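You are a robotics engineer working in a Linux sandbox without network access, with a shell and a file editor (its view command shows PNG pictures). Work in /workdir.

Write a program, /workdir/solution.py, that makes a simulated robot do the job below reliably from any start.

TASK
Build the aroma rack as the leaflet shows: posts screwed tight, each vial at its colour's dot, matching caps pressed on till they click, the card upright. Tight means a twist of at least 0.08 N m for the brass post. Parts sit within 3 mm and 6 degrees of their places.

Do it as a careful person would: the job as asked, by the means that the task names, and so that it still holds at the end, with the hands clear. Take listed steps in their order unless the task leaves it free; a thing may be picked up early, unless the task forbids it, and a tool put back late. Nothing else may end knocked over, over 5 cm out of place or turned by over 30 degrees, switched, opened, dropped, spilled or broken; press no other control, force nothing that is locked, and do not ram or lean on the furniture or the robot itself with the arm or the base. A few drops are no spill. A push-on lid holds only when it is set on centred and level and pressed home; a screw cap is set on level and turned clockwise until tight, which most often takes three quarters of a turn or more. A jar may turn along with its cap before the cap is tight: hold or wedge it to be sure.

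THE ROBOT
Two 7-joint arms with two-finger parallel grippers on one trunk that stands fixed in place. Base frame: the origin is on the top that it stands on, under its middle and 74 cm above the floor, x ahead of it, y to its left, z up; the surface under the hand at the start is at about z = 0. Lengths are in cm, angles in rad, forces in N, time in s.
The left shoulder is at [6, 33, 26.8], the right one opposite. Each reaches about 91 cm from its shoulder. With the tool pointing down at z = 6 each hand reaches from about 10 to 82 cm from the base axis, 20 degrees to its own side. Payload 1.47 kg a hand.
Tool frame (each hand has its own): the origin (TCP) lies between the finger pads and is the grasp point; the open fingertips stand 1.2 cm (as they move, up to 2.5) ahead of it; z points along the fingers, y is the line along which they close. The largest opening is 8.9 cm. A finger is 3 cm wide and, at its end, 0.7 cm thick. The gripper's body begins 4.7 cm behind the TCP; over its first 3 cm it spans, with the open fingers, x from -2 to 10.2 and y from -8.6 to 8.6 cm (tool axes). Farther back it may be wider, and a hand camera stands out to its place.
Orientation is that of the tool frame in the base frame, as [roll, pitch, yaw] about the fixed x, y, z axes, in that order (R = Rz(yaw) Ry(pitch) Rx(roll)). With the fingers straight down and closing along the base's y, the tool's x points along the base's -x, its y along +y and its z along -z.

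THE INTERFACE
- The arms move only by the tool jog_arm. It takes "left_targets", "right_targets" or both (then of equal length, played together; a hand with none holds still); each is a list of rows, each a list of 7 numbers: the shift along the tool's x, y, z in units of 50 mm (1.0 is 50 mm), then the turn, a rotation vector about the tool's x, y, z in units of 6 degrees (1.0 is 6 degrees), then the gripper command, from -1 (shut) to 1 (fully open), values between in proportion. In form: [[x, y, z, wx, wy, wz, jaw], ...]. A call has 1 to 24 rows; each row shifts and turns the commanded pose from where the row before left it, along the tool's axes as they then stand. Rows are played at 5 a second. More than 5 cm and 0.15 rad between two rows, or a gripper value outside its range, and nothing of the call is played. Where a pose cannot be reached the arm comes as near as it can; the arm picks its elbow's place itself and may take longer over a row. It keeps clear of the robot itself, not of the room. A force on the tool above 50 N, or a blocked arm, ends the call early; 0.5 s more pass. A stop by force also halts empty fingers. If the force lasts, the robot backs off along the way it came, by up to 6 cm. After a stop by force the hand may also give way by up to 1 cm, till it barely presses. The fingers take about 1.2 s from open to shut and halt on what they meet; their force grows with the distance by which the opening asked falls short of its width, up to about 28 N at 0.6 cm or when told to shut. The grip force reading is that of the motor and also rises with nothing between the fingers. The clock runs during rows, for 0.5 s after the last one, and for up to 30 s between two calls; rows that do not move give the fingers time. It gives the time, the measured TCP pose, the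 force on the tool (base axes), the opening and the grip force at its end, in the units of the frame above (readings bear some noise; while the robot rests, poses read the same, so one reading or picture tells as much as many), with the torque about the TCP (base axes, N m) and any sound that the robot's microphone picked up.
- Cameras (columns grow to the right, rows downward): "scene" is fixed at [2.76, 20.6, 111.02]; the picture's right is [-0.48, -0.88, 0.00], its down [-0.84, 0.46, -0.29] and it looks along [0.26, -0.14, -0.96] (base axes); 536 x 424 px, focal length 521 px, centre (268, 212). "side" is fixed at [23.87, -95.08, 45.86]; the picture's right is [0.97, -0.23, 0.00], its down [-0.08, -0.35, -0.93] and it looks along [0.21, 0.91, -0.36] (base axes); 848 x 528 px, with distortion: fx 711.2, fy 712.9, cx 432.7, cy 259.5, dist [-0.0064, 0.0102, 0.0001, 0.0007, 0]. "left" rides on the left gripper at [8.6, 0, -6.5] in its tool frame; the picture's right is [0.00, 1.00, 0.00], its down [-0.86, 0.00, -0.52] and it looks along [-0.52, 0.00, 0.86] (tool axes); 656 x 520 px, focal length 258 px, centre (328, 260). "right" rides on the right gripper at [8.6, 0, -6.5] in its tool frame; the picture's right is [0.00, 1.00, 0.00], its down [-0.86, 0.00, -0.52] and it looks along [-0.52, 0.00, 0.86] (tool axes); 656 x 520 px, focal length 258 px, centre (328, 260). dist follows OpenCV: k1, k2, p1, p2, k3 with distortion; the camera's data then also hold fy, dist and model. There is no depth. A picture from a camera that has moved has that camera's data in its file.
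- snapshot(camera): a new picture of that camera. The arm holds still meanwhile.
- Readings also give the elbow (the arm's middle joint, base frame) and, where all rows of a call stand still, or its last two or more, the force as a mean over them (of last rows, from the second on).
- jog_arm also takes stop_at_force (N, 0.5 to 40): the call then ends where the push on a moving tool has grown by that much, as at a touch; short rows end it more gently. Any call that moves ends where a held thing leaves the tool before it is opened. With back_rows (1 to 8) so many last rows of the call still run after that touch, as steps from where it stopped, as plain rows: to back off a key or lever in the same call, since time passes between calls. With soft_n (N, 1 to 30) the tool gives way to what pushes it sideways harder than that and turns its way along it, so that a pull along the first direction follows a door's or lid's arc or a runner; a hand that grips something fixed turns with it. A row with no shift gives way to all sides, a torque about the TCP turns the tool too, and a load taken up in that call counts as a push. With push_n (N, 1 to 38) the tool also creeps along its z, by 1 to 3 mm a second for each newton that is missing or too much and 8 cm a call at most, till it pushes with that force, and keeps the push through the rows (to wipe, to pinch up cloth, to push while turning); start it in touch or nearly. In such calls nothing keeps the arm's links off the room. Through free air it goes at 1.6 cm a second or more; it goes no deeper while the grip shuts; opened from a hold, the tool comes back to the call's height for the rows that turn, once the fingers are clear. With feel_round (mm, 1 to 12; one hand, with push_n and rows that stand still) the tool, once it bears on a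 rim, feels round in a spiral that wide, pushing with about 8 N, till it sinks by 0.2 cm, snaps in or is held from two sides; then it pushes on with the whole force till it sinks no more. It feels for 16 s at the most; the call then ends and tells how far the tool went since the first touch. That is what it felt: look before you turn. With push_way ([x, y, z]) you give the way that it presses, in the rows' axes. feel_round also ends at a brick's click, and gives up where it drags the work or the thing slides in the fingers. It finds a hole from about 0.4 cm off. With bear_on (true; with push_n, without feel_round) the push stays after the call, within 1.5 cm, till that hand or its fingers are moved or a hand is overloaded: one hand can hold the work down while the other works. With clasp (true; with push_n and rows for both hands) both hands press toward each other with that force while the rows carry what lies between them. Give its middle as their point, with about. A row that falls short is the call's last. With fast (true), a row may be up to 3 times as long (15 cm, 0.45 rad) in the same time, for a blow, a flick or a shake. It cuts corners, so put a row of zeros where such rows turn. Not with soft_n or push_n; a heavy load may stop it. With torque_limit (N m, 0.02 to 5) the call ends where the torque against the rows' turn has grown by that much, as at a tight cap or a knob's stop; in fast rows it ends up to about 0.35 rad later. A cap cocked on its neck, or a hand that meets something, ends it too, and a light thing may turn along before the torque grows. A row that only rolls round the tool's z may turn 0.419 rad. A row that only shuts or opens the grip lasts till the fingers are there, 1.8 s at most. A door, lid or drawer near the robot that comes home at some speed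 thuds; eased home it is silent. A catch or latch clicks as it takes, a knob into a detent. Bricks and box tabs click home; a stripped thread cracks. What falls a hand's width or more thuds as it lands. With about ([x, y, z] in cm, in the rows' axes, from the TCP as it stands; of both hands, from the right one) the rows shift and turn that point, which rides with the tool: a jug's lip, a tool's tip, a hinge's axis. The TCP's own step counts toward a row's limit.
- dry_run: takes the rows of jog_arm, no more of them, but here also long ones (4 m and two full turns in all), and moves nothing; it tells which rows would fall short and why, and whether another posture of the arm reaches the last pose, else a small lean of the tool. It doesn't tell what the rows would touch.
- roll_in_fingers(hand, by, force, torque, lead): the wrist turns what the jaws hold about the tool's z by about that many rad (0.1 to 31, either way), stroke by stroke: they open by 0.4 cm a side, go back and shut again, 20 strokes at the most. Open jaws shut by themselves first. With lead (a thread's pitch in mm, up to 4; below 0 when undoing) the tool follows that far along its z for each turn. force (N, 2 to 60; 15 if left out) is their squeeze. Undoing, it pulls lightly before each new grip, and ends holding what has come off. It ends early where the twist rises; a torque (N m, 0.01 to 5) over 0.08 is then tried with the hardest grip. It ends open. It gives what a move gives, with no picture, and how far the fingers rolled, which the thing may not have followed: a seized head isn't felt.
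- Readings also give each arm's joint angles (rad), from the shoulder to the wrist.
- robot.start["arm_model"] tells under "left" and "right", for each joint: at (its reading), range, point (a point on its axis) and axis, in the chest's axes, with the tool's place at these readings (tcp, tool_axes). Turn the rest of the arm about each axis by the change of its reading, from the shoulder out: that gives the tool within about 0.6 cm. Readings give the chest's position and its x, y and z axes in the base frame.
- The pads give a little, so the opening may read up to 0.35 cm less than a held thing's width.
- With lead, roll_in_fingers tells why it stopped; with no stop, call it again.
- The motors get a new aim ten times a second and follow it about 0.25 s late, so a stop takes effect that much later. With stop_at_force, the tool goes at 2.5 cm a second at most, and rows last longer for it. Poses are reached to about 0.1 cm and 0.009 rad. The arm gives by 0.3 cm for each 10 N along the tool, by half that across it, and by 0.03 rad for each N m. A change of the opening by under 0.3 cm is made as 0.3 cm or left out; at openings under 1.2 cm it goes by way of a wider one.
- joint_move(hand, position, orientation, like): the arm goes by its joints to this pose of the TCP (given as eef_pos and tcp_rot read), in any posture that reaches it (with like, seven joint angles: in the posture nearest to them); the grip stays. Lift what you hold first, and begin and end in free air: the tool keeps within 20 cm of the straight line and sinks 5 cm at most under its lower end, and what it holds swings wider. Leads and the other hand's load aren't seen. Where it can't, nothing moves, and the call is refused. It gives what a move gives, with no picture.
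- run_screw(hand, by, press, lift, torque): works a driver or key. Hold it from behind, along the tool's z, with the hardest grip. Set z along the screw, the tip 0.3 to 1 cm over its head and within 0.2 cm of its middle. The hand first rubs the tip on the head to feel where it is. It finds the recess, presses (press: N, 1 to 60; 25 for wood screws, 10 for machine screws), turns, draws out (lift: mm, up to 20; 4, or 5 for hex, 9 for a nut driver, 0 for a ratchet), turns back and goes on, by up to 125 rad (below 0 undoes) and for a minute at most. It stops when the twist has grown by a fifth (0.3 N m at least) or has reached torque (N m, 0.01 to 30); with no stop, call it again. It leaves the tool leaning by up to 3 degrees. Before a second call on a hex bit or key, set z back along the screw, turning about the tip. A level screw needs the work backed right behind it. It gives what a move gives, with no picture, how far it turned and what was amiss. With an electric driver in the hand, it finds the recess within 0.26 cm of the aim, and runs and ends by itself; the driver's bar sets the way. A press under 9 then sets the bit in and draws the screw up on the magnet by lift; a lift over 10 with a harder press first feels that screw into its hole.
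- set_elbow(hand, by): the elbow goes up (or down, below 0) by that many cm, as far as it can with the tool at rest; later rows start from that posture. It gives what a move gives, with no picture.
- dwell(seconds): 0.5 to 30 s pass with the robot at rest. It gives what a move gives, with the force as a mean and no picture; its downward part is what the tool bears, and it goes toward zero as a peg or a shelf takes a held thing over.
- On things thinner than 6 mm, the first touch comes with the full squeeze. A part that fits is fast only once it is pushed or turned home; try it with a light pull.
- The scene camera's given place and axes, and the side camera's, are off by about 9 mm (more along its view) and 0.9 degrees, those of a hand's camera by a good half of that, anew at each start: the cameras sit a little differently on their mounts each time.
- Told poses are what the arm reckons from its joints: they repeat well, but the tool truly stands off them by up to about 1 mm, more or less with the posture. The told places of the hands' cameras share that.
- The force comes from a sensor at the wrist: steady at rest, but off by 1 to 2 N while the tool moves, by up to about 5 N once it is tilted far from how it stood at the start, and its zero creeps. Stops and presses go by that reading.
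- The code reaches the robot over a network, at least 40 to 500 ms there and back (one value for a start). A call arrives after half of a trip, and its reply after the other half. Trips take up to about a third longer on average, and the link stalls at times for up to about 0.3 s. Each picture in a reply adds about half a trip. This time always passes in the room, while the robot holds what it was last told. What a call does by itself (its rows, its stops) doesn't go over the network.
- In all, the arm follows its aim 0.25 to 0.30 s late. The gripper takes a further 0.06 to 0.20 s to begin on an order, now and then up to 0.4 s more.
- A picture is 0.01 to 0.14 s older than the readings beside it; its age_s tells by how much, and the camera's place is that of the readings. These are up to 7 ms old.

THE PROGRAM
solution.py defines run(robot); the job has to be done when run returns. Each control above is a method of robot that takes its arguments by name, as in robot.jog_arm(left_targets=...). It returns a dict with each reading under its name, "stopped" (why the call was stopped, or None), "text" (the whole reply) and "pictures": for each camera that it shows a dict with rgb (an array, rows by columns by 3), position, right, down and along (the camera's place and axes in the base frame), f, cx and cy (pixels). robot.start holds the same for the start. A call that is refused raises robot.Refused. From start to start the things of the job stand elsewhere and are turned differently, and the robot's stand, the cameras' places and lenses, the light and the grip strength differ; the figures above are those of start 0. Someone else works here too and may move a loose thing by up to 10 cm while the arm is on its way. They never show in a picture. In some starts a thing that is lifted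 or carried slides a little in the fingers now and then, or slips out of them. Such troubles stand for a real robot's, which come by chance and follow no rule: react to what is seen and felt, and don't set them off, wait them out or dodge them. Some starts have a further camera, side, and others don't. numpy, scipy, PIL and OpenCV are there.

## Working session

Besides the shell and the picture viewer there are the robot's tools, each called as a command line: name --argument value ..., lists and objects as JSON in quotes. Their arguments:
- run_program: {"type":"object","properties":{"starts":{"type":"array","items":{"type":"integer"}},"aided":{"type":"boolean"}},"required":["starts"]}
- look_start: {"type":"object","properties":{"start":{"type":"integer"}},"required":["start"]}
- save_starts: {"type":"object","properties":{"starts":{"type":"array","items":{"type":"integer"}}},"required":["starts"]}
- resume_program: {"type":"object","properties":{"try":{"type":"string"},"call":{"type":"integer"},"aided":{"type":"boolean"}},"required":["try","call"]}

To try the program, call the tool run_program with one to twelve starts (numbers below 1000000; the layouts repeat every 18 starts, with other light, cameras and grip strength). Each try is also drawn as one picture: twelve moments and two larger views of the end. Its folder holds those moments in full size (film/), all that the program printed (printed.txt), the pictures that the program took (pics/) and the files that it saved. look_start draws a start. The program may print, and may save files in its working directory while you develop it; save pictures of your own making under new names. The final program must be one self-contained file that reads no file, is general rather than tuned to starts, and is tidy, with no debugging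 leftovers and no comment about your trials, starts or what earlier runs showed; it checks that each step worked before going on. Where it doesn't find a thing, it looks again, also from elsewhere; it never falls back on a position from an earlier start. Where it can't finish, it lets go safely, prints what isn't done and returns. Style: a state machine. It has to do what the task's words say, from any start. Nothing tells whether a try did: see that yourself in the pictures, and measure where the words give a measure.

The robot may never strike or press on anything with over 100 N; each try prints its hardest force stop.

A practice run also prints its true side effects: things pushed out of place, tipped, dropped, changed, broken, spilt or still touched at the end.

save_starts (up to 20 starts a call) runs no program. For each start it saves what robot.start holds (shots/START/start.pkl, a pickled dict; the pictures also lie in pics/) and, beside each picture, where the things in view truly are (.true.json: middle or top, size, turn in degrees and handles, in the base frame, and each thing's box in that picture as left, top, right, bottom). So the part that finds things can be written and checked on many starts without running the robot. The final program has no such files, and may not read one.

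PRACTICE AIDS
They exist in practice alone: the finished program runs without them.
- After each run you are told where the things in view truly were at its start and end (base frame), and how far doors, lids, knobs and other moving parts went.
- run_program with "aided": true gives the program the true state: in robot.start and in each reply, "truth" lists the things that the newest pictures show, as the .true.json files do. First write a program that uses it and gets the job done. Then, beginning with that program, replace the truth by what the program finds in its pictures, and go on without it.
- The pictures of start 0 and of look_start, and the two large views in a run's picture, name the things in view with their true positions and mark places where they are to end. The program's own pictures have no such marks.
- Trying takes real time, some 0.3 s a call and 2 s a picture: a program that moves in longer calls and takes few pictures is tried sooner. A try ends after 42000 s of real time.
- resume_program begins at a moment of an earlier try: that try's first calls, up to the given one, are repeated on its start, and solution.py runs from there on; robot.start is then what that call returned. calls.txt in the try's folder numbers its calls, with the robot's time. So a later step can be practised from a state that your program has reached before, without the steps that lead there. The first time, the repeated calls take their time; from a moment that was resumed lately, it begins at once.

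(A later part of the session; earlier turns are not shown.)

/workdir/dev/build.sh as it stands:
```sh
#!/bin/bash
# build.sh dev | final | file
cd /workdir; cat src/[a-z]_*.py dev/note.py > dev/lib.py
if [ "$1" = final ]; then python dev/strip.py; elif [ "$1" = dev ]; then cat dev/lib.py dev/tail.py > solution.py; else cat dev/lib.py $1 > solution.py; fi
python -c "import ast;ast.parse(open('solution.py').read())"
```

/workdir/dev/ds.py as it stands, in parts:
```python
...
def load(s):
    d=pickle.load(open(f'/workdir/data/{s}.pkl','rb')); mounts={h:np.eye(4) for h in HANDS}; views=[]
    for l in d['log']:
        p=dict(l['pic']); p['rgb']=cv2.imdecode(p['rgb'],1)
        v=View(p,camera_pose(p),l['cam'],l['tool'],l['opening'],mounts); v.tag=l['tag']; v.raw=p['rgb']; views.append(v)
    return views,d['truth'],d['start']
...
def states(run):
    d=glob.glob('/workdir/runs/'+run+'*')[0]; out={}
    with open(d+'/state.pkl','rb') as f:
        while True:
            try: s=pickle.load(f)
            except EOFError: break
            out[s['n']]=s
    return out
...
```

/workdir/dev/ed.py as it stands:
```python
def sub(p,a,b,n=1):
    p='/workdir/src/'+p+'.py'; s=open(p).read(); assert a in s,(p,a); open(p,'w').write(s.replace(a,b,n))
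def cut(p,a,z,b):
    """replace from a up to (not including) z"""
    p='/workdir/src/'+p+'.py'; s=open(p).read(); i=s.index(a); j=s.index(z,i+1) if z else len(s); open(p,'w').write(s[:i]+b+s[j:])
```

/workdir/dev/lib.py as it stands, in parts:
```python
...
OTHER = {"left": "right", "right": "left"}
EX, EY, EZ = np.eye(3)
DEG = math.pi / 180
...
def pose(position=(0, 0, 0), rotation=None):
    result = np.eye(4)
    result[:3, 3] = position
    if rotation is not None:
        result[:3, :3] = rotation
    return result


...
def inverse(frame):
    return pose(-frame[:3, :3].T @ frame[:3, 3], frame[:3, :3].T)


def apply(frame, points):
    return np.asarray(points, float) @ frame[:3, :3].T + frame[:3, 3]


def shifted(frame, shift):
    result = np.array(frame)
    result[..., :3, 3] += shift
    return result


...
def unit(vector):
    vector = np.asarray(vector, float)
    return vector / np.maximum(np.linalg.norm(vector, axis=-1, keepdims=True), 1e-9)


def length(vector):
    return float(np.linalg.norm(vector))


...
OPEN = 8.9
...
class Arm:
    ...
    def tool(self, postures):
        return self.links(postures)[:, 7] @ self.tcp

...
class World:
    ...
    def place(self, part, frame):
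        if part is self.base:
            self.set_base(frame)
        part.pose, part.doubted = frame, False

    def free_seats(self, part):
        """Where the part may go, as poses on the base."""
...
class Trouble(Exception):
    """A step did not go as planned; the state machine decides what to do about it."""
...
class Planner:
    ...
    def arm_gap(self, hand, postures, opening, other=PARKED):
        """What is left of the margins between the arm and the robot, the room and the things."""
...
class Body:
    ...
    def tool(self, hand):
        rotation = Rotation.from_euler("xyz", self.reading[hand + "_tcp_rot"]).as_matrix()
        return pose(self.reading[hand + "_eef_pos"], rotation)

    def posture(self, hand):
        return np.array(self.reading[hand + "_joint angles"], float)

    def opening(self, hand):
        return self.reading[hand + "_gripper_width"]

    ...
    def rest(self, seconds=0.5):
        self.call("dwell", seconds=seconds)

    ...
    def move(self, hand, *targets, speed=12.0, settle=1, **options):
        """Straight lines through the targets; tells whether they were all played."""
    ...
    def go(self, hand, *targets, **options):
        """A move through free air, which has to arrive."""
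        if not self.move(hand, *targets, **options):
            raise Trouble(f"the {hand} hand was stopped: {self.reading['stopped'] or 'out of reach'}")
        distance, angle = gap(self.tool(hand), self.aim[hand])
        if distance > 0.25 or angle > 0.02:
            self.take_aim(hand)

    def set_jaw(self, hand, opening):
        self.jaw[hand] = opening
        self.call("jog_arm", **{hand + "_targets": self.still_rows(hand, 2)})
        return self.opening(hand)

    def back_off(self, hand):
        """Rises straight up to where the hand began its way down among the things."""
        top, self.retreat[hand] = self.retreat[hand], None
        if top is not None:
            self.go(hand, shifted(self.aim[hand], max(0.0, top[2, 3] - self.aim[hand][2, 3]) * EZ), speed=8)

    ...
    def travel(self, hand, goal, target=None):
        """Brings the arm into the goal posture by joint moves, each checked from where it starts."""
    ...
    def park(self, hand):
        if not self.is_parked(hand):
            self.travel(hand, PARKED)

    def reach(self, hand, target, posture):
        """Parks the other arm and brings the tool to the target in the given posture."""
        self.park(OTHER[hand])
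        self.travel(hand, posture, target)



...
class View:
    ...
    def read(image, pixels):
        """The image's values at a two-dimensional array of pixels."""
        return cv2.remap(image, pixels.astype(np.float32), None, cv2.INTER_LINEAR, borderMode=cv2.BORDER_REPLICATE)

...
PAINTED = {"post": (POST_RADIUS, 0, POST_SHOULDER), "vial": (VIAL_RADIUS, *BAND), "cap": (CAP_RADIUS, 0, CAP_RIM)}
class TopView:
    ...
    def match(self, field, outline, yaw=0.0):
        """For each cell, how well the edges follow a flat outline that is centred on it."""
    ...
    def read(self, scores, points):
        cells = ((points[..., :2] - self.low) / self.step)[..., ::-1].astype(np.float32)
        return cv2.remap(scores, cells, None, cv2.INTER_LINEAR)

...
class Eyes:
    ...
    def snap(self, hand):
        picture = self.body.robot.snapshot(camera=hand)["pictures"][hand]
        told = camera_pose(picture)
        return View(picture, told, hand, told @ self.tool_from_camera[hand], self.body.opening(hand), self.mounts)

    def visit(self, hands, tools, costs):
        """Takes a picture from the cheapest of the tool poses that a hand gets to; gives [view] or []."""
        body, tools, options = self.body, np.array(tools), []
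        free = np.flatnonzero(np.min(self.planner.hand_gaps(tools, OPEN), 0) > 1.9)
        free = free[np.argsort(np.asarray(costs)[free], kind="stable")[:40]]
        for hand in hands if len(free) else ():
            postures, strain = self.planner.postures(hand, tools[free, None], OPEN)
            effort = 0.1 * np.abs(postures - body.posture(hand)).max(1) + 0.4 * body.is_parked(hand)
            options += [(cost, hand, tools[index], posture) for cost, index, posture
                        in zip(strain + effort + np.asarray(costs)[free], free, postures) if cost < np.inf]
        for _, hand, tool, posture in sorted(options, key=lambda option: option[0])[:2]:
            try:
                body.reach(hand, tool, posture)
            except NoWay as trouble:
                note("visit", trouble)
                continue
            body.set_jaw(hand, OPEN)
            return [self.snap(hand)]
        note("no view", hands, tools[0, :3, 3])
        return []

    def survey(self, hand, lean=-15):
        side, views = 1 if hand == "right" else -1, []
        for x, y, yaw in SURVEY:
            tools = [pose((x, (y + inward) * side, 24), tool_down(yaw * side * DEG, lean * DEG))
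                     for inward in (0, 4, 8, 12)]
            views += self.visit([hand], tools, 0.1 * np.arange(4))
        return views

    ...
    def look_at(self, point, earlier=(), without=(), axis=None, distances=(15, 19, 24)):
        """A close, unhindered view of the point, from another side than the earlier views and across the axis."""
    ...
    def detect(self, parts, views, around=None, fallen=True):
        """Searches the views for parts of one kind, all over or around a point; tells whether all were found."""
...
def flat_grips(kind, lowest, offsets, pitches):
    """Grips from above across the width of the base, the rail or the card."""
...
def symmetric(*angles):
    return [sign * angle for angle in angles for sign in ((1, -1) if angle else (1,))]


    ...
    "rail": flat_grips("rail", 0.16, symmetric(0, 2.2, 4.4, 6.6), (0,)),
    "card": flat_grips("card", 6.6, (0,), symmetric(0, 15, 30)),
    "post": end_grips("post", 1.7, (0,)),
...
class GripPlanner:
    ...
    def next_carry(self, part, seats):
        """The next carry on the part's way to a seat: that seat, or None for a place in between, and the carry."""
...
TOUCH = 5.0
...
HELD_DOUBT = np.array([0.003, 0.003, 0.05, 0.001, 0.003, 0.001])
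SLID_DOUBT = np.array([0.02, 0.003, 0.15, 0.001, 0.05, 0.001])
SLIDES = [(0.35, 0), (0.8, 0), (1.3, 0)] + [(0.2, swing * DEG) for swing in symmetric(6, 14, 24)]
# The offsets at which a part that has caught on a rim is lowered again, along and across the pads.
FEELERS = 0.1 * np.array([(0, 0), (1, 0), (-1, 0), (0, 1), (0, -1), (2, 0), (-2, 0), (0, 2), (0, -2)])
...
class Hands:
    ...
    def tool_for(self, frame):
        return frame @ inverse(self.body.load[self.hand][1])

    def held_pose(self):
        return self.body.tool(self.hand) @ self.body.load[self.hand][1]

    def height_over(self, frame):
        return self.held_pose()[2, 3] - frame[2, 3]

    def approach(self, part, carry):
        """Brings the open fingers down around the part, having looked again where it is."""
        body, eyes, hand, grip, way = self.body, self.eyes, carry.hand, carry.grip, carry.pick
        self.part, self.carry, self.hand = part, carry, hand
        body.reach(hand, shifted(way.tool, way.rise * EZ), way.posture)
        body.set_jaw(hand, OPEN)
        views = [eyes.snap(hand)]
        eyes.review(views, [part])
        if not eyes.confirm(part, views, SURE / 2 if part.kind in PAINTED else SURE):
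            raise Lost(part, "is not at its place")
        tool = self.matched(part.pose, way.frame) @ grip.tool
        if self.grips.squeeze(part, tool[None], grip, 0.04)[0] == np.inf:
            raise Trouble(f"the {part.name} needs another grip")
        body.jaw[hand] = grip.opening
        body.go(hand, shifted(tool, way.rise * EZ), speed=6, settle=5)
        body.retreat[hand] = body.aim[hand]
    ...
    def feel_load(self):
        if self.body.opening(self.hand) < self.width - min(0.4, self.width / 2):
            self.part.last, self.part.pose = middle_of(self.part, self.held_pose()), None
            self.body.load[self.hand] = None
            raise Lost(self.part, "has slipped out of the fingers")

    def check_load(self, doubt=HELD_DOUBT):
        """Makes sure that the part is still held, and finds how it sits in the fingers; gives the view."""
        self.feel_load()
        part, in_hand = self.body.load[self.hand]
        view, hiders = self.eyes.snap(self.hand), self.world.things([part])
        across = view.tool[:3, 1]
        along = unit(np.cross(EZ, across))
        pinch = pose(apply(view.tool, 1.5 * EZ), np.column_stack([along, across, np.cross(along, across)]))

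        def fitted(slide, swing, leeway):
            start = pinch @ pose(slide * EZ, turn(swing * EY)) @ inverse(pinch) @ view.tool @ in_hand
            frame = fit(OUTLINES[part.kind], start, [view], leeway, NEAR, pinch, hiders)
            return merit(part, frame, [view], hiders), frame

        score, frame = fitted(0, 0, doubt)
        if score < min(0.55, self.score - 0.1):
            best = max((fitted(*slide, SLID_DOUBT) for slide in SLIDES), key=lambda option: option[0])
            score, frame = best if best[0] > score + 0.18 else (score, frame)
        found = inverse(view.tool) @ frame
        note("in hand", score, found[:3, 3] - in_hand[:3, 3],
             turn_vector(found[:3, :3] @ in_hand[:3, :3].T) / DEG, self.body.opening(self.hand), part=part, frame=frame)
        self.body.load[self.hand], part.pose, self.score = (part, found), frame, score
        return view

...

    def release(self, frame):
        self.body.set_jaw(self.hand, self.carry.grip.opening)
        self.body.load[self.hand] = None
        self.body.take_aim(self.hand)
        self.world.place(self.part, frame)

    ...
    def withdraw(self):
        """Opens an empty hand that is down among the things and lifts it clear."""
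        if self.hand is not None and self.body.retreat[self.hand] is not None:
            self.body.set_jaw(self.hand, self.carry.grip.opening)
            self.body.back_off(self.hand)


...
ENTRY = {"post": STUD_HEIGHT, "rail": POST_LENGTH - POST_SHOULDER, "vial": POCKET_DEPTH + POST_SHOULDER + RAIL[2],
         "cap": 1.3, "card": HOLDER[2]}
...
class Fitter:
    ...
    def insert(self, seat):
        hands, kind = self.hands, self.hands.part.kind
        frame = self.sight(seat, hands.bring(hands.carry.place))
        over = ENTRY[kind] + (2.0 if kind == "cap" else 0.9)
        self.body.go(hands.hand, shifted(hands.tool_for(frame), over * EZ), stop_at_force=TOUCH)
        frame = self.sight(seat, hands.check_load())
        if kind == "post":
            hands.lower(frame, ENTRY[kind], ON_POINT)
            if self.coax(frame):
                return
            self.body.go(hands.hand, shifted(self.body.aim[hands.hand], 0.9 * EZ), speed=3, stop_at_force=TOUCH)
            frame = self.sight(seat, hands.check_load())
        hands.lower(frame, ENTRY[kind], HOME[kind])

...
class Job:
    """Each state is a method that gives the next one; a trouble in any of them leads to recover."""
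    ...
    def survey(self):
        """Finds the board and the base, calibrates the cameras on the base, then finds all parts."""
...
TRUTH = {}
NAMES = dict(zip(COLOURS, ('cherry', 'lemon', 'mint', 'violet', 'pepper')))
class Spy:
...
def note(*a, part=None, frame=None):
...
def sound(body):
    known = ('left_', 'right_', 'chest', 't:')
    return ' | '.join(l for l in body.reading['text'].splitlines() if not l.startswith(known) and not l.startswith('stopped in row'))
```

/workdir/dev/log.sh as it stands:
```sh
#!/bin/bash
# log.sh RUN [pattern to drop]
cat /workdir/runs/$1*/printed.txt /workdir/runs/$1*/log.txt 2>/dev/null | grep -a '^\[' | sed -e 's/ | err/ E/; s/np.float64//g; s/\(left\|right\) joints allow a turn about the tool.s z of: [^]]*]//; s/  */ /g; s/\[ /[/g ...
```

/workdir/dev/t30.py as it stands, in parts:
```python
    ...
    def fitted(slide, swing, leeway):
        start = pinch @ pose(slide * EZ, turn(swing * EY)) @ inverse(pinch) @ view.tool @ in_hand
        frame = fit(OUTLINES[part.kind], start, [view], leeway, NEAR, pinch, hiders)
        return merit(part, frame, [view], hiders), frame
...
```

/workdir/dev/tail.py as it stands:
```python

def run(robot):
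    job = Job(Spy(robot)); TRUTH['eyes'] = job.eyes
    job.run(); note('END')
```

View /workdir/v/a.png

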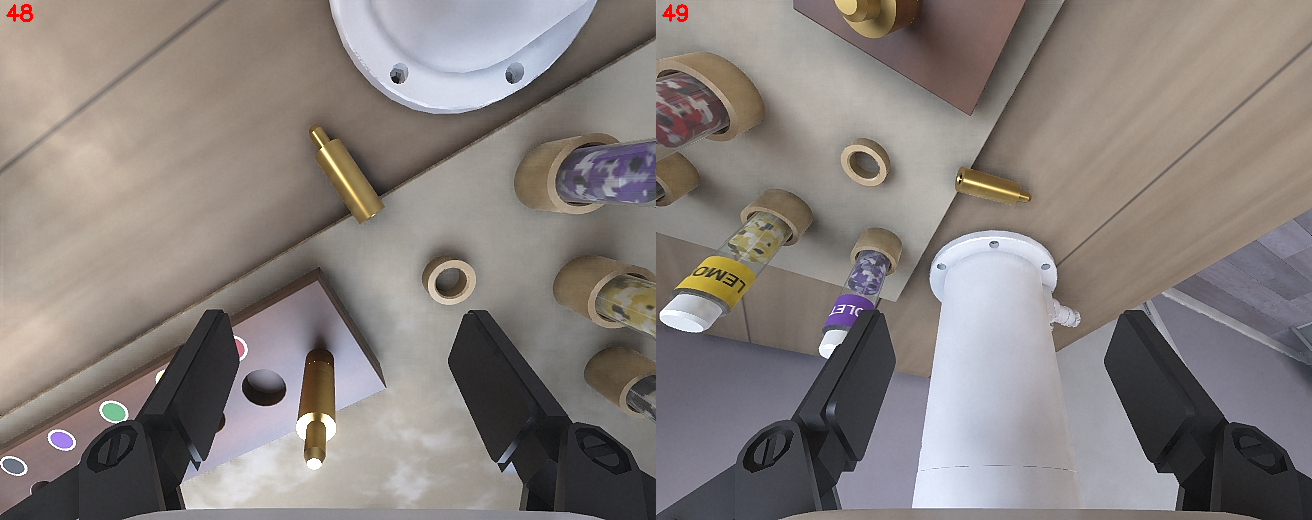

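```bash
cd /workdir/dev; python - <<'E'
from ds import *
S=states('024_start379')
for n in sorted(S):
    for t in S[n]['truth'] or []:
        if 'pepper' in t['name'] and t['tilt']>45: last=(n,t)
print(last)
print([t for t in S[max(S)]['truth'] if 'cap' in t['name']][:2])
S=states('020_start4') if glob.glob('/workdir/runs/020_start4/state.pkl') else {}
print(len(S))
for n in sorted(S)[30:90:12]:
    print(n,[(t['name'],t['centre'],t['tilt']) for t in S[n]['truth'] or [] if 'cap' in t['name'] and t['tilt']>20])
E
sed -n 270,290p ../src/g_find.py; ./log.sh 024_start379 | grep -E 'TROUBLE|detect|PLAN (black|red|green|yellow|purple) vial' | head -40
```

```text
(164, {'name': 'pepper vial', 'centre': [37.3, 15.2, 8.1], 'size': [2.4, 2.4, 9.7], 'yaw': 0.0, 'tilt': 90, 'foot_top_z': [6.4, 9.8]})
[{'name': 'red vial cap', 'centre': [30.3, -11.1, 11.6], 'size': [2.7, 2.7, 1.8], 'yaw': 44.0, 'tilt': 0, 'foot_top_z': [10.7, 12.6]}, {'name': 'yellow vial cap', 'centre': [29.6, -6.8, 11.6], 'size': [2.7, 2.7, 1.8], 'yaw': 115.0, 'tilt': 0, 'foot_top_z': [10.7, 12.6]}]
97
31 []
43 []
55 []
67 [('yellow vial cap', [38.7, -19.4, 1.8], 180)]
79 [('yellow vial cap', [38.7, -19.4, 1.8], 180)]


def pin_evidence(frame, views, hiders):
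    """Above zero if a thin pin stands out where the post's pose puts it, below if none does."""
    axis, found = apply(frame, np.outer(np.linspace(POST_SHOULDER + 0.3, PIN_TOP + 0.1, 6), EZ)), []
    for view in views:
        across = unit(np.cross(frame[:3, 2], view.frame[:3, 3] - axis[0]))
        points = axis[:, None] + np.outer((-0.6, -0.25, 0, 0.25, 0.6), across)
        shown = view.shows(points.reshape(-1, 3), [*hiders, SHAPES["post"][0].moved(frame)]).reshape(-1, 5).all(1)
        lab = view.read(view.lab, view.project(points))[shown]
        found += list(np.linalg.norm(lab[:, 1:4, None] - lab[:, None, ::4], axis=-1).min(2).mean(1) - PIN_CONTRAST)
    return sum(found) / (len(found) + 4)


def rested(part, frame, world):
    """The pose in which a round part that lies about there comes to rest on table and board."""
    stations = np.linspace(0, HEIGHTS[part.kind], 29)
    radii = np.max([np.where(stations <= 2 * solid.half[2] + 0.15, solid.half[0], 0) for solid in SHAPES[part.kind]], 0)
    stations -= HEIGHTS[part.kind] / 2
    middle, along = middle_of(part, frame), level(heading(frame[:3, 2]))
    leans = np.arange(-24, 24.1, 0.5) * DEG
[193 442s p54] TROUBLE take the right hand was stopped: stopped in row 4 (right hand): the held thing left the tool; 
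[193 442s p54] TROUBLE put_back the post 2 has slipped out of the fingers 
[201 452s p56] detect post 2 0.73 [8.48 -18.41 0.82] E [-0.06 -0. 0.04] tilt 90 est 89.7
[319 754s p86] PLAN red vial seat right 0.55 0.00 0.28 12.43 
[341 794s p93] PLAN yellow vial seat right 0.89 0.00 0.62 12.41 
[352 815s p96] TROUBLE take the right hand was stopped: stopped in row 2 (right hand): the held thing left the tool; 
[352 815s p96] TROUBLE put_back the yellow vial has slipped out of the fingers 
[358 823s p98] detect yellow vial 0.77 [24.1 33.32 0.9 ] E [0.01 0.01 -0.05] tilt 0 est 0.2
[358 823s p98] PLAN yellow vial seat left 1.21 0.00 0.93 12.42 
[382 871s p105] PLAN green vial seat left 0.56 0.00 0.28 12.42 
[404 914s p112] PLAN purple vial seat right 1.48 0.75 0.40 6.00 
[427 954s p119] PLAN black vial seat right 0.56 0.00 0.27 6.00 
[439 975s p123] TROUBLE insert the right arm was stopped: stopped (right hand): the held thing left the tool; 
[439 975s p123] TROUBLE put_back the black vial has slipped out of the fingers 
[445 984s p125] detect black vial 0.38 [33.5 24.28 2.91] E [1.04 1.33 0.23] tilt 90 est 96.9
[448 995s p126] detect black vial 0.43 [16.79 21.59 1.86] E [-6.06 -0.43 -0.04] tilt 90 est 87.7
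[454 1012s p128] PLAN black vial [[0.71 0.71 0. ] [34.03 11.77 2.11]] right 3.32 2.10 0.44 6.00 
[462 1027s p130] TROUBLE take the black vial is not between the fingers 
[476 1048s p134] PLAN black vial [[0.71 -0.71 0. ] [34.05 18.67 2.11]] left 4.74 3.00 1.45 6.00 
[487 1076s p136] TROUBLE take the black vial is not between the fingers 
[503 1102s p140] PLAN black vial [[0.71 -0.71 0. ] [34.04 18.7 2.11]] left 4.17 2.40 0.99 6.00 
[513 1125s p142] TROUBLE take the black vial is not between the fingers 
[529 1150s p146] PLAN black vial [[1. 0. 0. ] [32.62 15.32 2.11]] right 4.93 2.40 1.19 6.00 
[536 1168s p148] TROUBLE take the black vial is not between the fingers 
[551 1191s p152] PLAN black vial [[0. 1. 0. ] [37.45 10.36 2.11]] left 4.88 2.40 1.21 6.00 
[579 1241s p160] PLAN black vial [[0. -0. 1. ] [37.55 13.32 0.9 ]] left 1.92 0.00 0.39 6.00 
[599 1278s p166] PLAN black vial seat left 1.56 0.00 0.27 6.00 
[653 1371s p182] TROUBLE take the yellow cap has left its place 
[661 1383s p184] detect yellow cap 0.81 [31.25 -20.76 0.94] E [0.04 -0.07 0.07] tilt 0 est 1.0
```

```bash
cd /workdir/dev; python - <<'E'
from ed import *
sub('j_hands',"""        body.reach(hand, shifted(way.tool, way.rise * EZ), way.posture)
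        body.set_jaw(hand, OPEN)
        views = [eyes.snap(hand)]
""","""        cramped = body.planner.arm_gap(hand, way.posture[None], OPEN)[0] < 0
        body.reach(hand, shifted(way.tool, way.rise * EZ), way.posture, grip.opening if cramped else OPEN)
        views = [eyes.snap(hand)]
""")
sub('e_body','''    def reach(self, hand, target, posture):
        """Parks the other arm and brings the tool to the target in the given posture."""
        self.park(OTHER[hand])
        self.travel(hand, posture, target)
''','''    def reach(self, hand, target, posture, opening=None):
        """Parks the other arm and brings the tool to the target in the given posture, with that opening."""
        self.park(OTHER[hand])
        if opening is not None and opening < self.jaw[hand]:
            self.back_off(hand)
            self.set_jaw(hand, opening)
        self.travel(hand, posture, target)
        if opening is not None:
            self.set_jaw(hand, opening)
''')
sub('h_eyes',"""                body.reach(hand, tool, posture)
""","""                body.reach(hand, tool, posture, OPEN)
""")
sub('h_eyes',"""            body.set_jaw(hand, OPEN)
            return [self.snap""","""            return [self.snap""")
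sub('i_grip','flat_grips("card", 6.6,','flat_grips("card", 5.5,')
sub('j_hands',"""SLID_DOUBT = np.array([0.02, 0.003, 0.15, 0.001, 0.05, 0.001])
SLIDES = [(0.35, 0), (0.8, 0), (1.3, 0)] + [(0.2, swing * DEG) for swing in symmetric(6, 14, 24)]
""","""SLID_DOUBT = np.array([0.02, 0.003, 0.15, 0.001, 0.02, 0.001])
SLIDES = [(slide, 0) for slide in (0.35, 0.8, 1.3, 1.9)]
SWINGS = [(0.2, swing * DEG) for swing in symmetric(2, 5, 9, 14, 20)]
""")
sub('j_hands',"""        if score < min(0.55, self.score - 0.1):
            best = max((fitted(*slide, SLID_DOUBT) for slide in SLIDES), key=lambda option: option[0])
""","""        if score < min(0.55, self.score - 0.1) and part.kind != "card":
            slides = SLIDES if part.kind in PAINTED else SLIDES + SWINGS
            best = max((fitted(*slide, SLID_DOUBT) for slide in slides), key=lambda option: option[0])
""")
sub('j_hands','''    def release(self, frame):
''','''    def gauge(self, frame):
        """Feels how far down the part hangs by setting it on flat ground, where it has the given pose."""
        body, hand = self.body, self.hand
        above = shifted(self.tool_for(frame), self.height_over(frame) * EZ)
        if body.move(hand, above, shifted(self.tool_for(frame), -1.0 * EZ), stop_at_force=TOUCH):
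            self.feel_load()
            raise Trouble(f"the {self.part.name} does not touch down")
        note("gauged", self.height_over(frame), sound(body))
        body.load[hand] = self.part, inverse(body.tool(hand)) @ shifted(self.held_pose(), -self.height_over(frame) * EZ)

    def release(self, frame):
''')
sub('k_fit',"""        over = ENTRY[kind] + (2.0 if kind == "cap" else 0.9)
""","""        over = ENTRY[kind] + (2.0 if kind == "cap" else 0.9)
        if kind == "card":
            hands.gauge(self.world.base.pose @ shifted(seat, -2.0 * EY))
            self.body.go(hands.hand, shifted(self.body.aim[hands.hand], over * EZ), speed=4)
""")
E
cat > p9.py <<'E'

def run(robot):
    job = Job(Spy(robot)); TRUTH['eyes'] = job.eyes
    job.survey()
    w, body, hands, eyes = job.world, job.body, job.hands, job.eyes
    rng = np.random.default_rng(int(abs(w.board[0, 3]) * 1000))
    parts = [*w.vials, *w.caps]; rng.shuffle(parts)
    for part in parts + [w.rail] + w.posts + [w.card]:
        try:
            if part.pose is None: continue
            seat, carry = hands.grips.next_carry(part, w.free_seats(part))
            if carry is None: note('NOCARRY', part.name); continue
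            hands.approach(part, carry); hand = carry.hand
            body.set_jaw(hand, 0.0)
            top = body.retreat[hand]
            if rng.random() < 0.4:
                h = rng.uniform(1.0, 5.0); mode = f'lift {h:.1f}'
                body.go(hand, shifted(body.aim[hand], h * EZ), speed=5)
                body.jaw[hand] = carry.grip.width + 0.35
                body.move(hand, shifted(body.aim[hand], 1.5 * EZ), speed=4, settle=3)
                body.back_off(hand)
            else:
                body.back_off(hand)
                way = (carry.place.tool - body.aim[hand])[:3, 3] * (1, 1, 0); share = rng.uniform(0.1, 0.8)
                up = max(0, carry.place.tool[2, 3] + carry.place.rise - body.aim[hand][2, 3]) * share + rng.uniform(0, 6); mode = f'move {share:.1f} z {body.aim[hand][2, 3] + up:.0f}'
                body.move(hand, shifted(body.aim[hand], up * EZ), shifted(body.aim[hand], up * EZ + way * share), stop_at_force=None) if False else body.move(hand, shifted(body.aim[hand], up * EZ), shifted(body.aim[hand], up * EZ + way * share))
                body.jaw[hand] = carry.grip.width + 0.6
                body.move(hand, shifted(body.aim[hand], 8 * unit(way) + 2 * EZ), speed=12, settle=2)
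            last = apply(body.tool(hand), (0, 0, 0)); part.pose = None
            body.rest(2.0); body.robot.snapshot(camera='scene') if False else None
            name = {'vial': NAMES.get(part.colour), 'cap': part.colour}.get(part.kind, part.kind)
            def where():
                ts = [t for t in robot.snapshot(camera='scene').get('truth', []) if name in t['name']]
                return min(ts, key=lambda t: length(last - t['centre'])) if ts else None
            t = where(); note('DROP', part.name, mode, 'at', last, t and (t['centre'], t['tilt']))
            c = np.array(t['centre']) if t else last * (1, 1, 0)
            aim = c * (1, 1, 0) + (*rng.normal(0, 3, 2), 1.5); views = []
            for distances in ((26, 30), (26, 30)): views += eyes.look_at(aim, views, [part], distances=distances)
            t = where(); c = np.array(t['centre']) if t else c; close = []
            for _ in range(2): close += eyes.look_at(c, close, [part], distances=(19, 24))
            t = where(); note('VIEWS', part.name, len(views), len(close), t and (t['centre'], t['tilt'], t['yaw']))
            if views + close: eyes.detect([part], views + close, c)
        except Trouble as trouble:
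            note('TROUBLE', part.name, trouble)
            try: body.load[hands.hand] = None; hands.withdraw()
            except Trouble: pass
    note('END')
E
./build.sh dev/p9.py
```

```text
(no output)
```

run_program --starts '[0,1,5,7,9,12]' --aided true

```text
start 0: the program ran to its end; ended at 877 s after 468 calls; force stops 0; side effects: none; picture: runs/025_start0/film.png
truly, at the start (base frame, cm): aroma rack base middle [22.7, 6.3, 2.6], turned 86.0 degrees; holed rail middle [43.6, 14.7, 1.4], turned 56.0 degrees; cherry vial middle [32.0, 32.9, 5.8], turned -91.0 degrees; lemon vial middle [29.2, 39.9, 5.8], turned -91.0 degrees; mint vial middle [39.0, 32.7, 5.8], turned -91.0 degrees; violet vial middle [22.2, 40.1, 5.8], turned -91.0 degrees; pepper vial middle [36.2, 39.8, 5.8], turned -91.0 degrees; key card middle [43.0, -20.3, 5.4], turned -91.0 degrees; brass post middle [19.1, 32.6, 1.7], turned 119.0 degrees; brass post middle [23.6, -17.0, 3.7], turned -91.0 degrees; red vial cap middle [26.2, -29.2, 1.8], turned 84.0 degrees; yellow vial cap middle [31.0, -19.2, 1.8], turned 133.0 degrees; green vial cap middle [35.4, -26.7, 1.8], turned -6.0 degrees; purple vial cap middle [40.0, -14.9, 1.8], turned 88.0 degrees; black vial cap middle [23.0, -22.4, 1.8], turned 154.0 degrees; beige work board middle [34.1, 7.8, 1.6], turned -91.0 degrees
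truly, at the end (base frame, cm): aroma rack base middle [22.7, 6.3, 2.6], turned 86.0 degrees; holed rail middle [31.1, 7.7, 3.4], turned 57.0 degrees; cherry vial middle [32.0, 32.9, 5.8], turned -93.0 degrees; lemon vial middle [29.2, 39.9, 5.8], turned -91.0 degrees; mint vial middle [39.0, 32.7, 5.8], turned -90.0 degrees; violet vial middle [22.1, 40.1, 5.8], turned -95.0 degrees; pepper vial middle [34.8, 24.3, 2.1], turned 147.0 degrees; key card middle [43.3, -20.4, 5.4], turned -91.0 degrees; brass post middle [19.1, 32.6, 1.7], turned 122.0 degrees; brass post middle [18.8, -10.1, 3.9], turned -120.0 degrees; red vial cap middle [26.1, -29.2, 1.8], turned 82.0 degrees; yellow vial cap middle [31.1, -19.2, 1.8], turned 131.0 degrees; green vial cap middle [26.8, -17.0, 1.8], turned -134.0 degrees; purple vial cap middle [40.0, -14.9, 1.8], turned 87.0 degrees; black vial cap middle [23.3, -4.0, 4.0], turned 172.0 degrees; aroma rack leaflet middle [63.1, -29.9, 13.3], turned -90.0 degrees

start 1: the program ran to its end; ended at 722 s after 466 calls; force stops 0; side effects: none; picture: runs/025_start1/film.png
truly, at the start (base frame, cm): aroma rack base middle [15.1, 0.4, 2.6], turned 98.0 degrees; holed rail middle [44.7, 11.6, 1.4], turned -44.0 degrees; cherry vial middle [27.1, 26.3, 5.8], turned -91.0 degrees; lemon vial middle [24.2, 33.4, 5.8], turned -91.0 degrees; mint vial middle [34.1, 26.3, 5.8], turned -91.0 degrees; violet vial middle [17.2, 33.4, 5.8], turned -91.0 degrees; pepper vial middle [31.2, 33.3, 5.8], turned -91.0 degrees; key card middle [38.5, -26.8, 5.4], turned -91.0 degrees; brass post middle [9.7, 24.0, 0.8], turned 116.0 degrees; brass post middle [9.0, -21.3, 0.8], turned -86.0 degrees; red vial cap middle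 [22.9, -32.0, 1.8], turned 49.0 degrees; yellow vial cap middle [26.6, -23.7, 1.8], turned -91.0 degrees; green vial cap middle [30.5, -30.7, 1.8], turned -91.0 degrees; purple vial cap middle [33.1, -23.7, 1.8], turned -91.0 degrees; black vial cap middle [17.5, -35.0, 1.8], turned 111.0 degrees; beige work board middle [29.3, 1.3, 1.6], turned -91.0 degrees
truly, at the end (base frame, cm): aroma rack base middle [15.1, 0.4, 2.6], turned 98.0 degrees; holed rail middle [44.7, 11.6, 1.4], turned -44.0 degrees; cherry vial middle [25.2, 19.5, 5.8], turned -101.0 degrees; lemon vial middle [24.1, 33.4, 5.8], turned -94.0 degrees; mint vial middle [46.8, 3.6, 1.7], turned -153.0 degrees; violet vial middle [17.2, 33.4, 5.8], turned -91.0 degrees; pepper vial middle [31.1, 33.2, 5.8], turned -84.0 degrees; key card middle [23.3, -8.1, 3.4], turned -80.0 degrees; brass post middle [8.6, 23.8, 0.8], turned -154.0 degrees; brass post middle [11.0, -27.5, 1.1], turned -131.0 degrees; red vial cap middle [22.8, -31.9, 1.8], turned 46.0 degrees; yellow vial cap middle [25.1, -15.3, 1.8], turned 44.0 degrees; green vial cap middle [19.9, -11.4, 4.0], turned -88.0 degrees; purple vial cap middle [33.1, -23.5, 1.8], turned -91.0 degrees; black vial cap middle [31.0, -25.4, 1.8], turned 27.0 degrees; beige work board middle [29.3, 1.3, 1.6], turned -91.0 degrees

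start 5: the program ran to its end; ended at 758 s after 463 calls; force stops 0; side effects: aroma post0 on the floor; picture: runs/025_start5/film.png
truly, at the start (base frame, cm): aroma rack base middle [20.4, -7.8, 2.6], turned -90.0 degrees; holed rail middle [41.1, 2.6, 1.4], turned 139.0 degrees; cherry vial middle [28.2, 17.2, 5.8], turned -90.0 degrees; lemon vial middle [25.2, 24.2, 5.8], turned -90.0 degrees; mint vial middle [35.2, 17.2, 5.8], turned -90.0 degrees; violet vial middle [18.2, 24.2, 5.8], turned -90.0 degrees; pepper vial middle [32.2, 24.2, 5.8], turned -90.0 degrees; key card middle [40.2, -35.8, 5.4], turned -90.0 degrees; brass post middle [10.9, 14.3, 0.8], turned 102.0 degrees; brass post middle [21.2, -35.9, 1.7], turned -32.0 degrees; red vial cap middle [25.3, -44.1, 1.8], turned -147.0 degrees; yellow vial cap middle [27.4, -34.1, 1.8], turned 100.0 degrees; green vial cap middle [36.4, -39.8, 1.8], turned -91.0 degrees; purple vial cap middle [36.5, -34.6, 1.8], turned 64.0 degrees; black vial cap middle [18.2, -39.8, 1.8], turned -90.0 degrees; beige work board middle [30.7, -7.8, 1.6], turned -90.0 degrees
truly, at the end (base frame, cm): aroma rack base middle [20.4, -7.8, 2.6], turned -90.0 degrees; holed rail middle [40.9, 2.4, 1.4], turned 140.0 degrees; cherry vial middle [22.4, 8.2, 8.0], turned -83.0 degrees; lemon vial middle [25.2, 24.2, 5.8], turned -79.0 degrees; mint vial middle [41.0, 11.3, 2.1], turned -60.0 degrees; violet vial middle [17.2, 17.0, 2.1], turned -163.0 degrees; pepper vial middle [37.1, 14.2, 2.1], turned -86.0 degrees; key card middle [44.1, -36.0, 1.6], turned -89.0 degrees; brass post middle [-66.0, -12.4, -73.2], turned -49.0 degrees; brass post middle [32.3, -17.0, 1.7], turned 145.0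 degrees; red vial cap middle [22.8, -19.0, 4.0], turned -147.0 degrees; yellow vial cap middle [23.9, -16.0, 4.0], turned 99.0 degrees; green vial cap middle [27.1, -18.5, 1.8], turned -92.0 degrees; purple vial cap middle [36.6, -34.7, 1.8], turned 62.0 degrees; black vial cap middle [29.0, -23.7, 1.8], turned -96.0 degrees; aroma rack leaflet middle [58.2, -42.3, 13.3], turned -89.0 degrees

start 7: the program ran to its end; ended at 817 s after 431 calls; force stops 0; side effects: none; picture: runs/025_start7/film.png
truly, at the start (base frame, cm): aroma rack base middle [15.6, -6.8, 2.3], turned -102.0 degrees; holed rail middle [49.8, -5.2, 1.4], turned -121.0 degrees; cherry vial middle [33.2, 12.2, 5.8], turned -90.0 degrees; lemon vial middle [30.2, 19.2, 5.8], turned -90.0 degrees; mint vial middle [40.2, 12.2, 5.8], turned -90.0 degrees; violet vial middle [23.2, 19.2, 5.8], turned -90.0 degrees; pepper vial middle [37.2, 19.2, 5.8], turned -90.0 degrees; key card middle [45.2, -40.8, 5.4], turned -90.0 degrees; brass post middle [26.4, 9.0, 1.7], turned -71.0 degrees; brass post middle [17.5, -31.0, 0.8], turned -81.0 degrees; red vial cap middle [30.2, -44.8, 1.8], turned -90.0 degrees; yellow vial cap middle [34.8, -35.0, 1.8], turned 51.0 degrees; green vial cap middle [37.1, -43.0, 1.8], turned 73.0 degrees; purple vial cap middle [39.7, -37.8, 1.8], turned -90.0 degrees; black vial cap middle [9.0, -43.2, 0.9], turned 92.0 degrees; aroma rack leaflet middle [62.7, -51.8, 13.3], turned -90.0 degrees
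truly, at the end (base frame, cm): aroma rack base middle [15.6, -6.8, 2.3], turned -102.0 degrees; holed rail middle [35.5, -4.9, 1.4], turned -123.0 degrees; cherry vial middle [33.1, 15.9, 2.1], turned 96.0 degrees; lemon vial middle [30.2, 19.1, 5.8], turned -84.0 degrees; mint vial middle [36.7, 10.0, 5.8], turned -89.0 degrees; violet vial middle [23.2, 19.2, 5.8], turned -80.0 degrees; pepper vial middle [10.3, 2.0, 2.6], turned 141.0 degrees; key card middle [45.5, -40.8, 5.4], turned -90.0 degrees; brass post middle [26.4, 9.0, 1.7], turned -73.0 degrees; brass post middle [17.5, -31.0, 0.8], turned -81.0 degrees; red vial cap middle [21.1, -10.6, 1.8], turned 108.0 degrees; yellow vial cap middle [33.3, -38.8, 1.8], turned -88.0 degrees; green vial cap middle [37.1, -43.0, 1.8], turned 70.0 degrees; purple vial cap middle [39.6, -37.8, 1.8], turned -94.0 degrees; black vial cap middle [8.9, -42.5, 0.9], turned 125.0 degrees; aroma rack leaflet middle [62.7, -51.8, 13.3], turned -90.0 degrees

start 9: the program ran to its end; ended at 886 s after 483 calls; force stops 0; side effects: none; picture: runs/025_start9/film.png
truly, at the start (base frame, cm): aroma rack base middle [20.4, 2.2, 2.6], turned -90.0 degrees; holed rail middle [46.7, 12.6, 1.4], turned 40.0 degrees; cherry vial middle [28.2, 27.2, 5.8], turned -90.0 degrees; lemon vial middle [25.2, 34.2, 5.8], turned -90.0 degrees; mint vial middle [35.2, 27.2, 5.8], turned -90.0 degrees; violet vial middle [18.2, 34.2, 5.8], turned -90.0 degrees; pepper vial middle [32.2, 34.2, 5.8], turned -90.0 degrees; key card middle [40.2, -25.8, 5.4], turned -90.0 degrees; brass post middle [12.2, 22.8, 0.8], turned 115.0 degrees; brass post middle [12.0, -19.6, 1.0], turned 138.0 degrees; red vial cap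 middle [25.2, -29.8, 1.8], turned -90.0 degrees; yellow vial cap middle [28.0, -25.4, 1.8], turned 23.0 degrees; green vial cap middle [32.3, -32.4, 1.8], turned -148.0 degrees; purple vial cap middle [34.7, -22.8, 1.8], turned -90.0 degrees; black vial cap middle [18.2, -29.8, 1.8], turned -90.0 degrees; beige work board middle [30.7, 2.2, 1.6], turned -90.0 degrees
truly, at the end (base frame, cm): aroma rack base middle [20.4, 2.2, 2.6], turned -90.0 degrees; holed rail middle [46.6, 12.6, 1.4], turned 40.0 degrees; cherry vial middle [15.5, 32.2, 2.1], turned -167.0 degrees; lemon vial middle [25.2, 34.2, 5.8], turned -101.0 degrees; mint vial middle [31.6, 21.7, 2.1], turned -22.0 degrees; violet vial middle [20.7, 24.5, 3.6], turned 16.0 degrees; pepper vial middle [32.2, 34.2, 5.8], turned -93.0 degrees; key card middle [44.5, -26.0, 2.3], turned -90.0 degrees; brass post middle [12.9, 23.4, 0.8], turned 23.0 degrees; brass post middle [29.5, -8.4, 1.7], turned -56.0 degrees; red vial cap middle [25.0, -29.6, 1.8], turned -86.0 degrees; yellow vial cap middle [27.9, -25.5, 1.8], turned 25.0 degrees; green vial cap middle [34.0, -26.5, 1.8], turned 78.0 degrees; purple vial cap middle [31.0, -10.9, 1.8], turned -135.0 degrees; black vial cap middle [28.0, -22.8, 1.8], turned 75.0 degrees; aroma rack leaflet middle [57.7, -36.8, 13.3], turned -90.0 degrees

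start 12: the program ran to its end; ended at 711 s after 454 calls; force stops 0; side effects: none; picture: runs/025_start12/film.png
truly, at the start (base frame, cm): aroma rack base middle [19.5, -6.9, 2.6], turned -90.0 degrees; holed rail middle [38.2, -13.7, 1.4], turned 110.0 degrees; cherry vial middle [27.3, 18.1, 5.8], turned -90.0 degrees; lemon vial middle [24.3, 25.1, 5.8], turned -90.0 degrees; mint vial middle [34.3, 18.2, 5.8], turned -90.0 degrees; violet vial middle [17.3, 25.1, 5.8], turned -90.0 degrees; pepper vial middle [31.3, 25.1, 5.8], turned -90.0 degrees; key card middle [39.4, -34.8, 5.4], turned -90.0 degrees; brass post middle [9.8, 13.9, 0.8], turned 61.0 degrees; brass post middle [19.2, -35.0, 1.7], turned -34.0 degrees; red vial cap middle [24.8, -41.5, 1.8], turned -176.0 degrees; yellow vial cap middle [27.1, -23.0, 1.8], turned -81.0 degrees; green vial cap middle [34.7, -40.1, 1.8], turned -2.0 degrees; purple vial cap middle [34.8, -34.5, 1.8], turned 9.0 degrees; black vial cap middle [17.4, -38.9, 1.8], turned -90.0 degrees; aroma rack leaflet middle [57.7, -44.0, 13.3], turned -89.0 degrees
truly, at the end (base frame, cm): aroma rack base middle [19.5, -6.9, 2.6], turned -90.0 degrees; holed rail middle [29.6, -8.5, 1.4], turned 108.0 degrees; cherry vial middle [21.6, 15.0, 2.1], turned -104.0 degrees; lemon vial middle [3.8, 8.9, 1.2], turned 27.0 degrees; mint vial middle [29.1, 14.8, 3.5], turned -93.0 degrees; violet vial middle [17.3, 25.1, 5.8], turned -86.0 degrees; pepper vial middle [36.6, 3.6, 2.1], turned -46.0 degrees; key card middle [39.4, -34.9, 5.4], turned -90.0 degrees; brass post middle [24.9, 7.9, 1.7], turned 174.0 degrees; brass post middle [19.6, -36.4, 1.7], turned -124.0 degrees; red vial cap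 middle [23.7, -30.5, 1.8], turned -179.0 degrees; yellow vial cap middle [22.2, -9.6, 4.0], turned -89.0 degrees; green vial cap middle [34.6, -40.1, 1.8], turned 0.0 degrees; purple vial cap middle [32.4, -27.2, 1.8], turned 15.0 degrees; black vial cap middle [17.3, -38.9, 1.8], turned -92.0 degrees; aroma rack leaflet middle [57.7, -44.0, 13.3], turned -89.0 degrees
```

```bash
cd /workdir/dev; python - <<'E'
import re,subprocess
for s in (0,1,5,7,9,12):
    L=subprocess.run(['./log.sh',f'025_start{s}$'.rstrip('$')+'/'],capture_output=True,text=True).stdout
    L=open(f'/workdir/runs/025_start{s}/log.txt').read().splitlines()
    cur=None
    for l in L:
        m=re.match(r'\[\d+ \d+s p(\d+)\] (.*)',l); p,t=m.groups(); t=t.replace('np.float64','')
        if t.startswith('DROP'): cur=re.sub(r' at .*','',t[5:])
        elif t.startswith('VIEWS'):
            m=re.search(r'\(\[(.*)\], (\d+),',t)
            if m:
                c=eval('['+m.group(1)+']'); tl=int(m.group(2))
                if tl==0 and c[2] in(5.8,1.8,5.4,1.4): cur=None; continue
                print(); print(s,'p'+p,cur,'->',c,tl,end=' ')
            else: print(); print(s,p,cur,'none',end=' ')
        elif t.startswith('detect') and cur: print('| det',re.sub(r'\s+',' ',re.sub(r'detect .*? (\d\.\d\d) .*err',r'\1',t)),end='')
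        elif t.startswith(('TROUBLE','NOCARRY')): print(); print(s,t[:70],end='')
E
```

```text
0 p42 black cap move 0.5 z 18 -> [23.3, -4.0, 4.0] 0 
0 p60 black vial move 0.6 z 25 -> [34.8, 24.3, 2.1] 90 | det 0.70 [ 0. -0.03 0.19] tilt 90 est 91.5
0 p78 green cap move 0.3 z 22 -> [26.8, -17.0, 1.8] 180 | det 0.80 [-0.08 -0.01 0.09] tilt 180 est 0.4
0 p90 rail move 0.5 z 14 -> [31.1, 7.7, 3.4] 9 
0 p96 post 1 lift 2.4 -> [19.1, 32.6, 1.7] 89 | det 0.73 [ 0.04 -0.01 0.02] tilt 89 est 89.2
0 p102 post 2 move 0.5 z 16 -> [18.8, -10.1, 3.9] 90 | det 0.24 [ 9.31 13.83 -2.21] tilt 90 est 89.9
0 p108 card lift 2.5 -> [43.3, -20.4, 5.4] 4 
1 TROUBLE purple vial the purple vial could not be reached 
1 p49 green cap move 0.7 z 19 -> [19.9, -11.5, 4.0] 0 
1 p55 green vial move 0.6 z 27 -> [46.6, 3.5, 1.7] 99 | det 0.67 [-0.09 0.09 0.08] tilt 99 est 97.7
1 p61 black cap move 0.5 z 15 -> [31.0, -25.4, 1.8] 180 | det 0.74 [ 0.05 -0.08 0.09] tilt 180 est 0.5
1 p73 yellow cap move 0.1 z 16 -> [25.1, -15.3, 1.8] 180 | det 0.51 [ 0.02 -0.1 0.11] tilt 180 est 0.1
1 p91 post 1 lift 3.0 -> [8.6, 23.8, 0.8] 90 | det 0.79 [-0.09 -0. -0.05] tilt 90 est 89.4
1 p97 post 2 move 0.3 z 14 -> [11.0, -27.5, 1.1] 84 | det 0.74 [ 0. -0.14 0.03] tilt 84 est 83.2
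1 p103 card move 0.4 z 17 -> [23.3, -8.1, 3.4] 70 
5 p36 green vial move 0.1 z 26 -> [40.0, 12.5, 2.1] 90 | det 0.74 [-0.07 -0.06 0.04] tilt 90 est 89.8
5 p42 red vial move 0.7 z 25 -> [22.4, 8.2, 8.0] 0 | det 0.17 [ 0.01 -0.09 -2.24] tilt 0 est 1.0
5 p48 black vial move 0.2 z 27 -> [37.1, 14.2, 2.1] 90 | det 0.48 [2.8 0.15 0.04] tilt 90 est 91.1
5 p54 purple vial move 0.4 z 24 -> [17.2, 17.0, 2.1] 90 | det 0.76 [-0.03 -0.14 0.07] tilt 90 est 89.3
5 p60 yellow cap move 0.5 z 18 -> [23.9, -16.0, 4.0] 0 
5 p66 red cap move 0.5 z 16 -> [22.8, -19.0, 4.0] 0 
5 p96 post 1 move 0.8 z 16 -> [32.3, -17.0, 1.7] 90 | det 0.78 [-0.07 -0.01 0.06] tilt 90 est 89.7
5 p102 post 2 move 0.2 z 14 -> [32.3, -17.0, 1.7] 90 | det 0.20 [-0.8 -0.65 2. ] tilt 90 est 0.3
5 p108 card lift 2.0 -> [44.1, -36.0, 1.6] 102 
7 p27 red vial move 0.4 z 26 -> [33.1, 15.9, 2.1] 90 | det 0.69 [-0.28 -0.07 0.18] tilt 90 est 91.5
7 p33 black cap lift 1.2 -> [8.9, -42.5, 0.9] 0 | det 0.83 [-0.04 -0.02 0.07] tilt 0 est 0.5
7 p39 black vial move 0.7 z 28 -> [10.3, 2.0, 2.6] 112 | det 0.73 [ 0.04 -0.14 0.09] tilt 112 est 111.7
7 p45 yellow cap lift 4.9 -> [33.3, -38.8, 1.8] 180 | det 0.79 [-0.14 0.05 0.11] tilt 180 est 0.4
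7 p57 red cap move 0.6 z 17 -> [21.1, -10.6, 1.8] 180 | det 0.74 [-0.08 -0.08 0.1 ] tilt 180 est 0.4
7 p93 post 1 lift 3.6 -> [26.4, 9.0, 1.7] 90 | det 0.70 [-0.11 -0.09 0.05] tilt 90 est 89.1
7 TROUBLE post 2 the post 2 could not be reached 
7 p100 card lift 1.9 -> [45.5, -40.8, 5.4] 4 
9 p30 black cap move 0.6 z 14 -> [28.6, -22.7, 2.4] 134 | det 0.40 [ 0.04 0.08 -0.15] tilt 134 est 88.8
9 p36 green cap move 0.6 z 18 -> [34.0, -26.5, 1.8] 180 | det 0.75 [0.09 0.13 0.08] tilt 180 est 0.6
9 p60 purple cap move 0.6 z 18 -> [31.0, -10.9, 1.8] 180 | det 0.85 [0.02 0.04 0.11] tilt 180 est 0.4
9 p72 green vial move 0.4 z 25 -> [31.6, 21.7, 2.1] 90 | det 0.78 [-0. -0.06 0.05] tilt 90 est 89.8
9 p78 red vial move 0.8 z 28 -> [15.5, 32.2, 2.1] 90 | det 0.75 [-0.01 0.09 0.05] tilt 90 est 88.6
9 p84 purple vial move 0.5 z 27 -> [20.7, 24.5, 3.6] 101 | det 0.43 [-0.8 0.32 -1.48] tilt 101 est 80.7
9 p96 post 1 move 0.4 z 13 -> [29.5, -8.4, 1.7] 90 | det 0.71 [0.1 0.09 0.01] tilt 90 est 89.9
9 p102 post 2 lift 2.0 -> [12.9, 23.4, 0.8] 90 | det 0.81 [0.06 0.05 0.11] tilt 90 est 89.4
9 p108 card lift 4.3 -> [44.5, -26.0, 2.3] 89 
12 p30 yellow cap move 0.6 z 21 -> [22.2, -9.6, 4.0] 0 
12 p48 black vial move 0.5 z 23 -> [28.9, 9.7, 2.1] 90 | det 0.67 [ 0.02 -0.04 0.05] tilt 90 est 89.8
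12 p60 yellow vial move 0.7 z 28 -> [3.8, 8.9, 1.2] 90 | det 0.75 [-0.11 0.17 -0.04] tilt 90 est 88.8
12 TROUBLE black cap joint_move was refused: it found no way there; nothi
12 p66 red vial move 0.6 z 27 -> [21.6, 8.7, 8.0] 0 | det 0.20 [ 5.42 6.15 -5.87] tilt 0 est 89.1
12 p78 green vial move 0.3 z 17 -> [29.1, 14.8, 3.5] 70 | det 0.33 [-4.53 3.14 -1.35] tilt 70 est 91.3
12 p90 post 1 lift 3.2 -> [19.6, -36.4, 1.7] 90 | det 0.81 [0.13 0.24 0.05] tilt 90 est 89.9
12 p96 post 2 move 0.4 z 13 -> [24.9, 7.9, 1.7] 90 | det 0.64 [0.03 0.08 0.03] tilt 90 est 90.1
```

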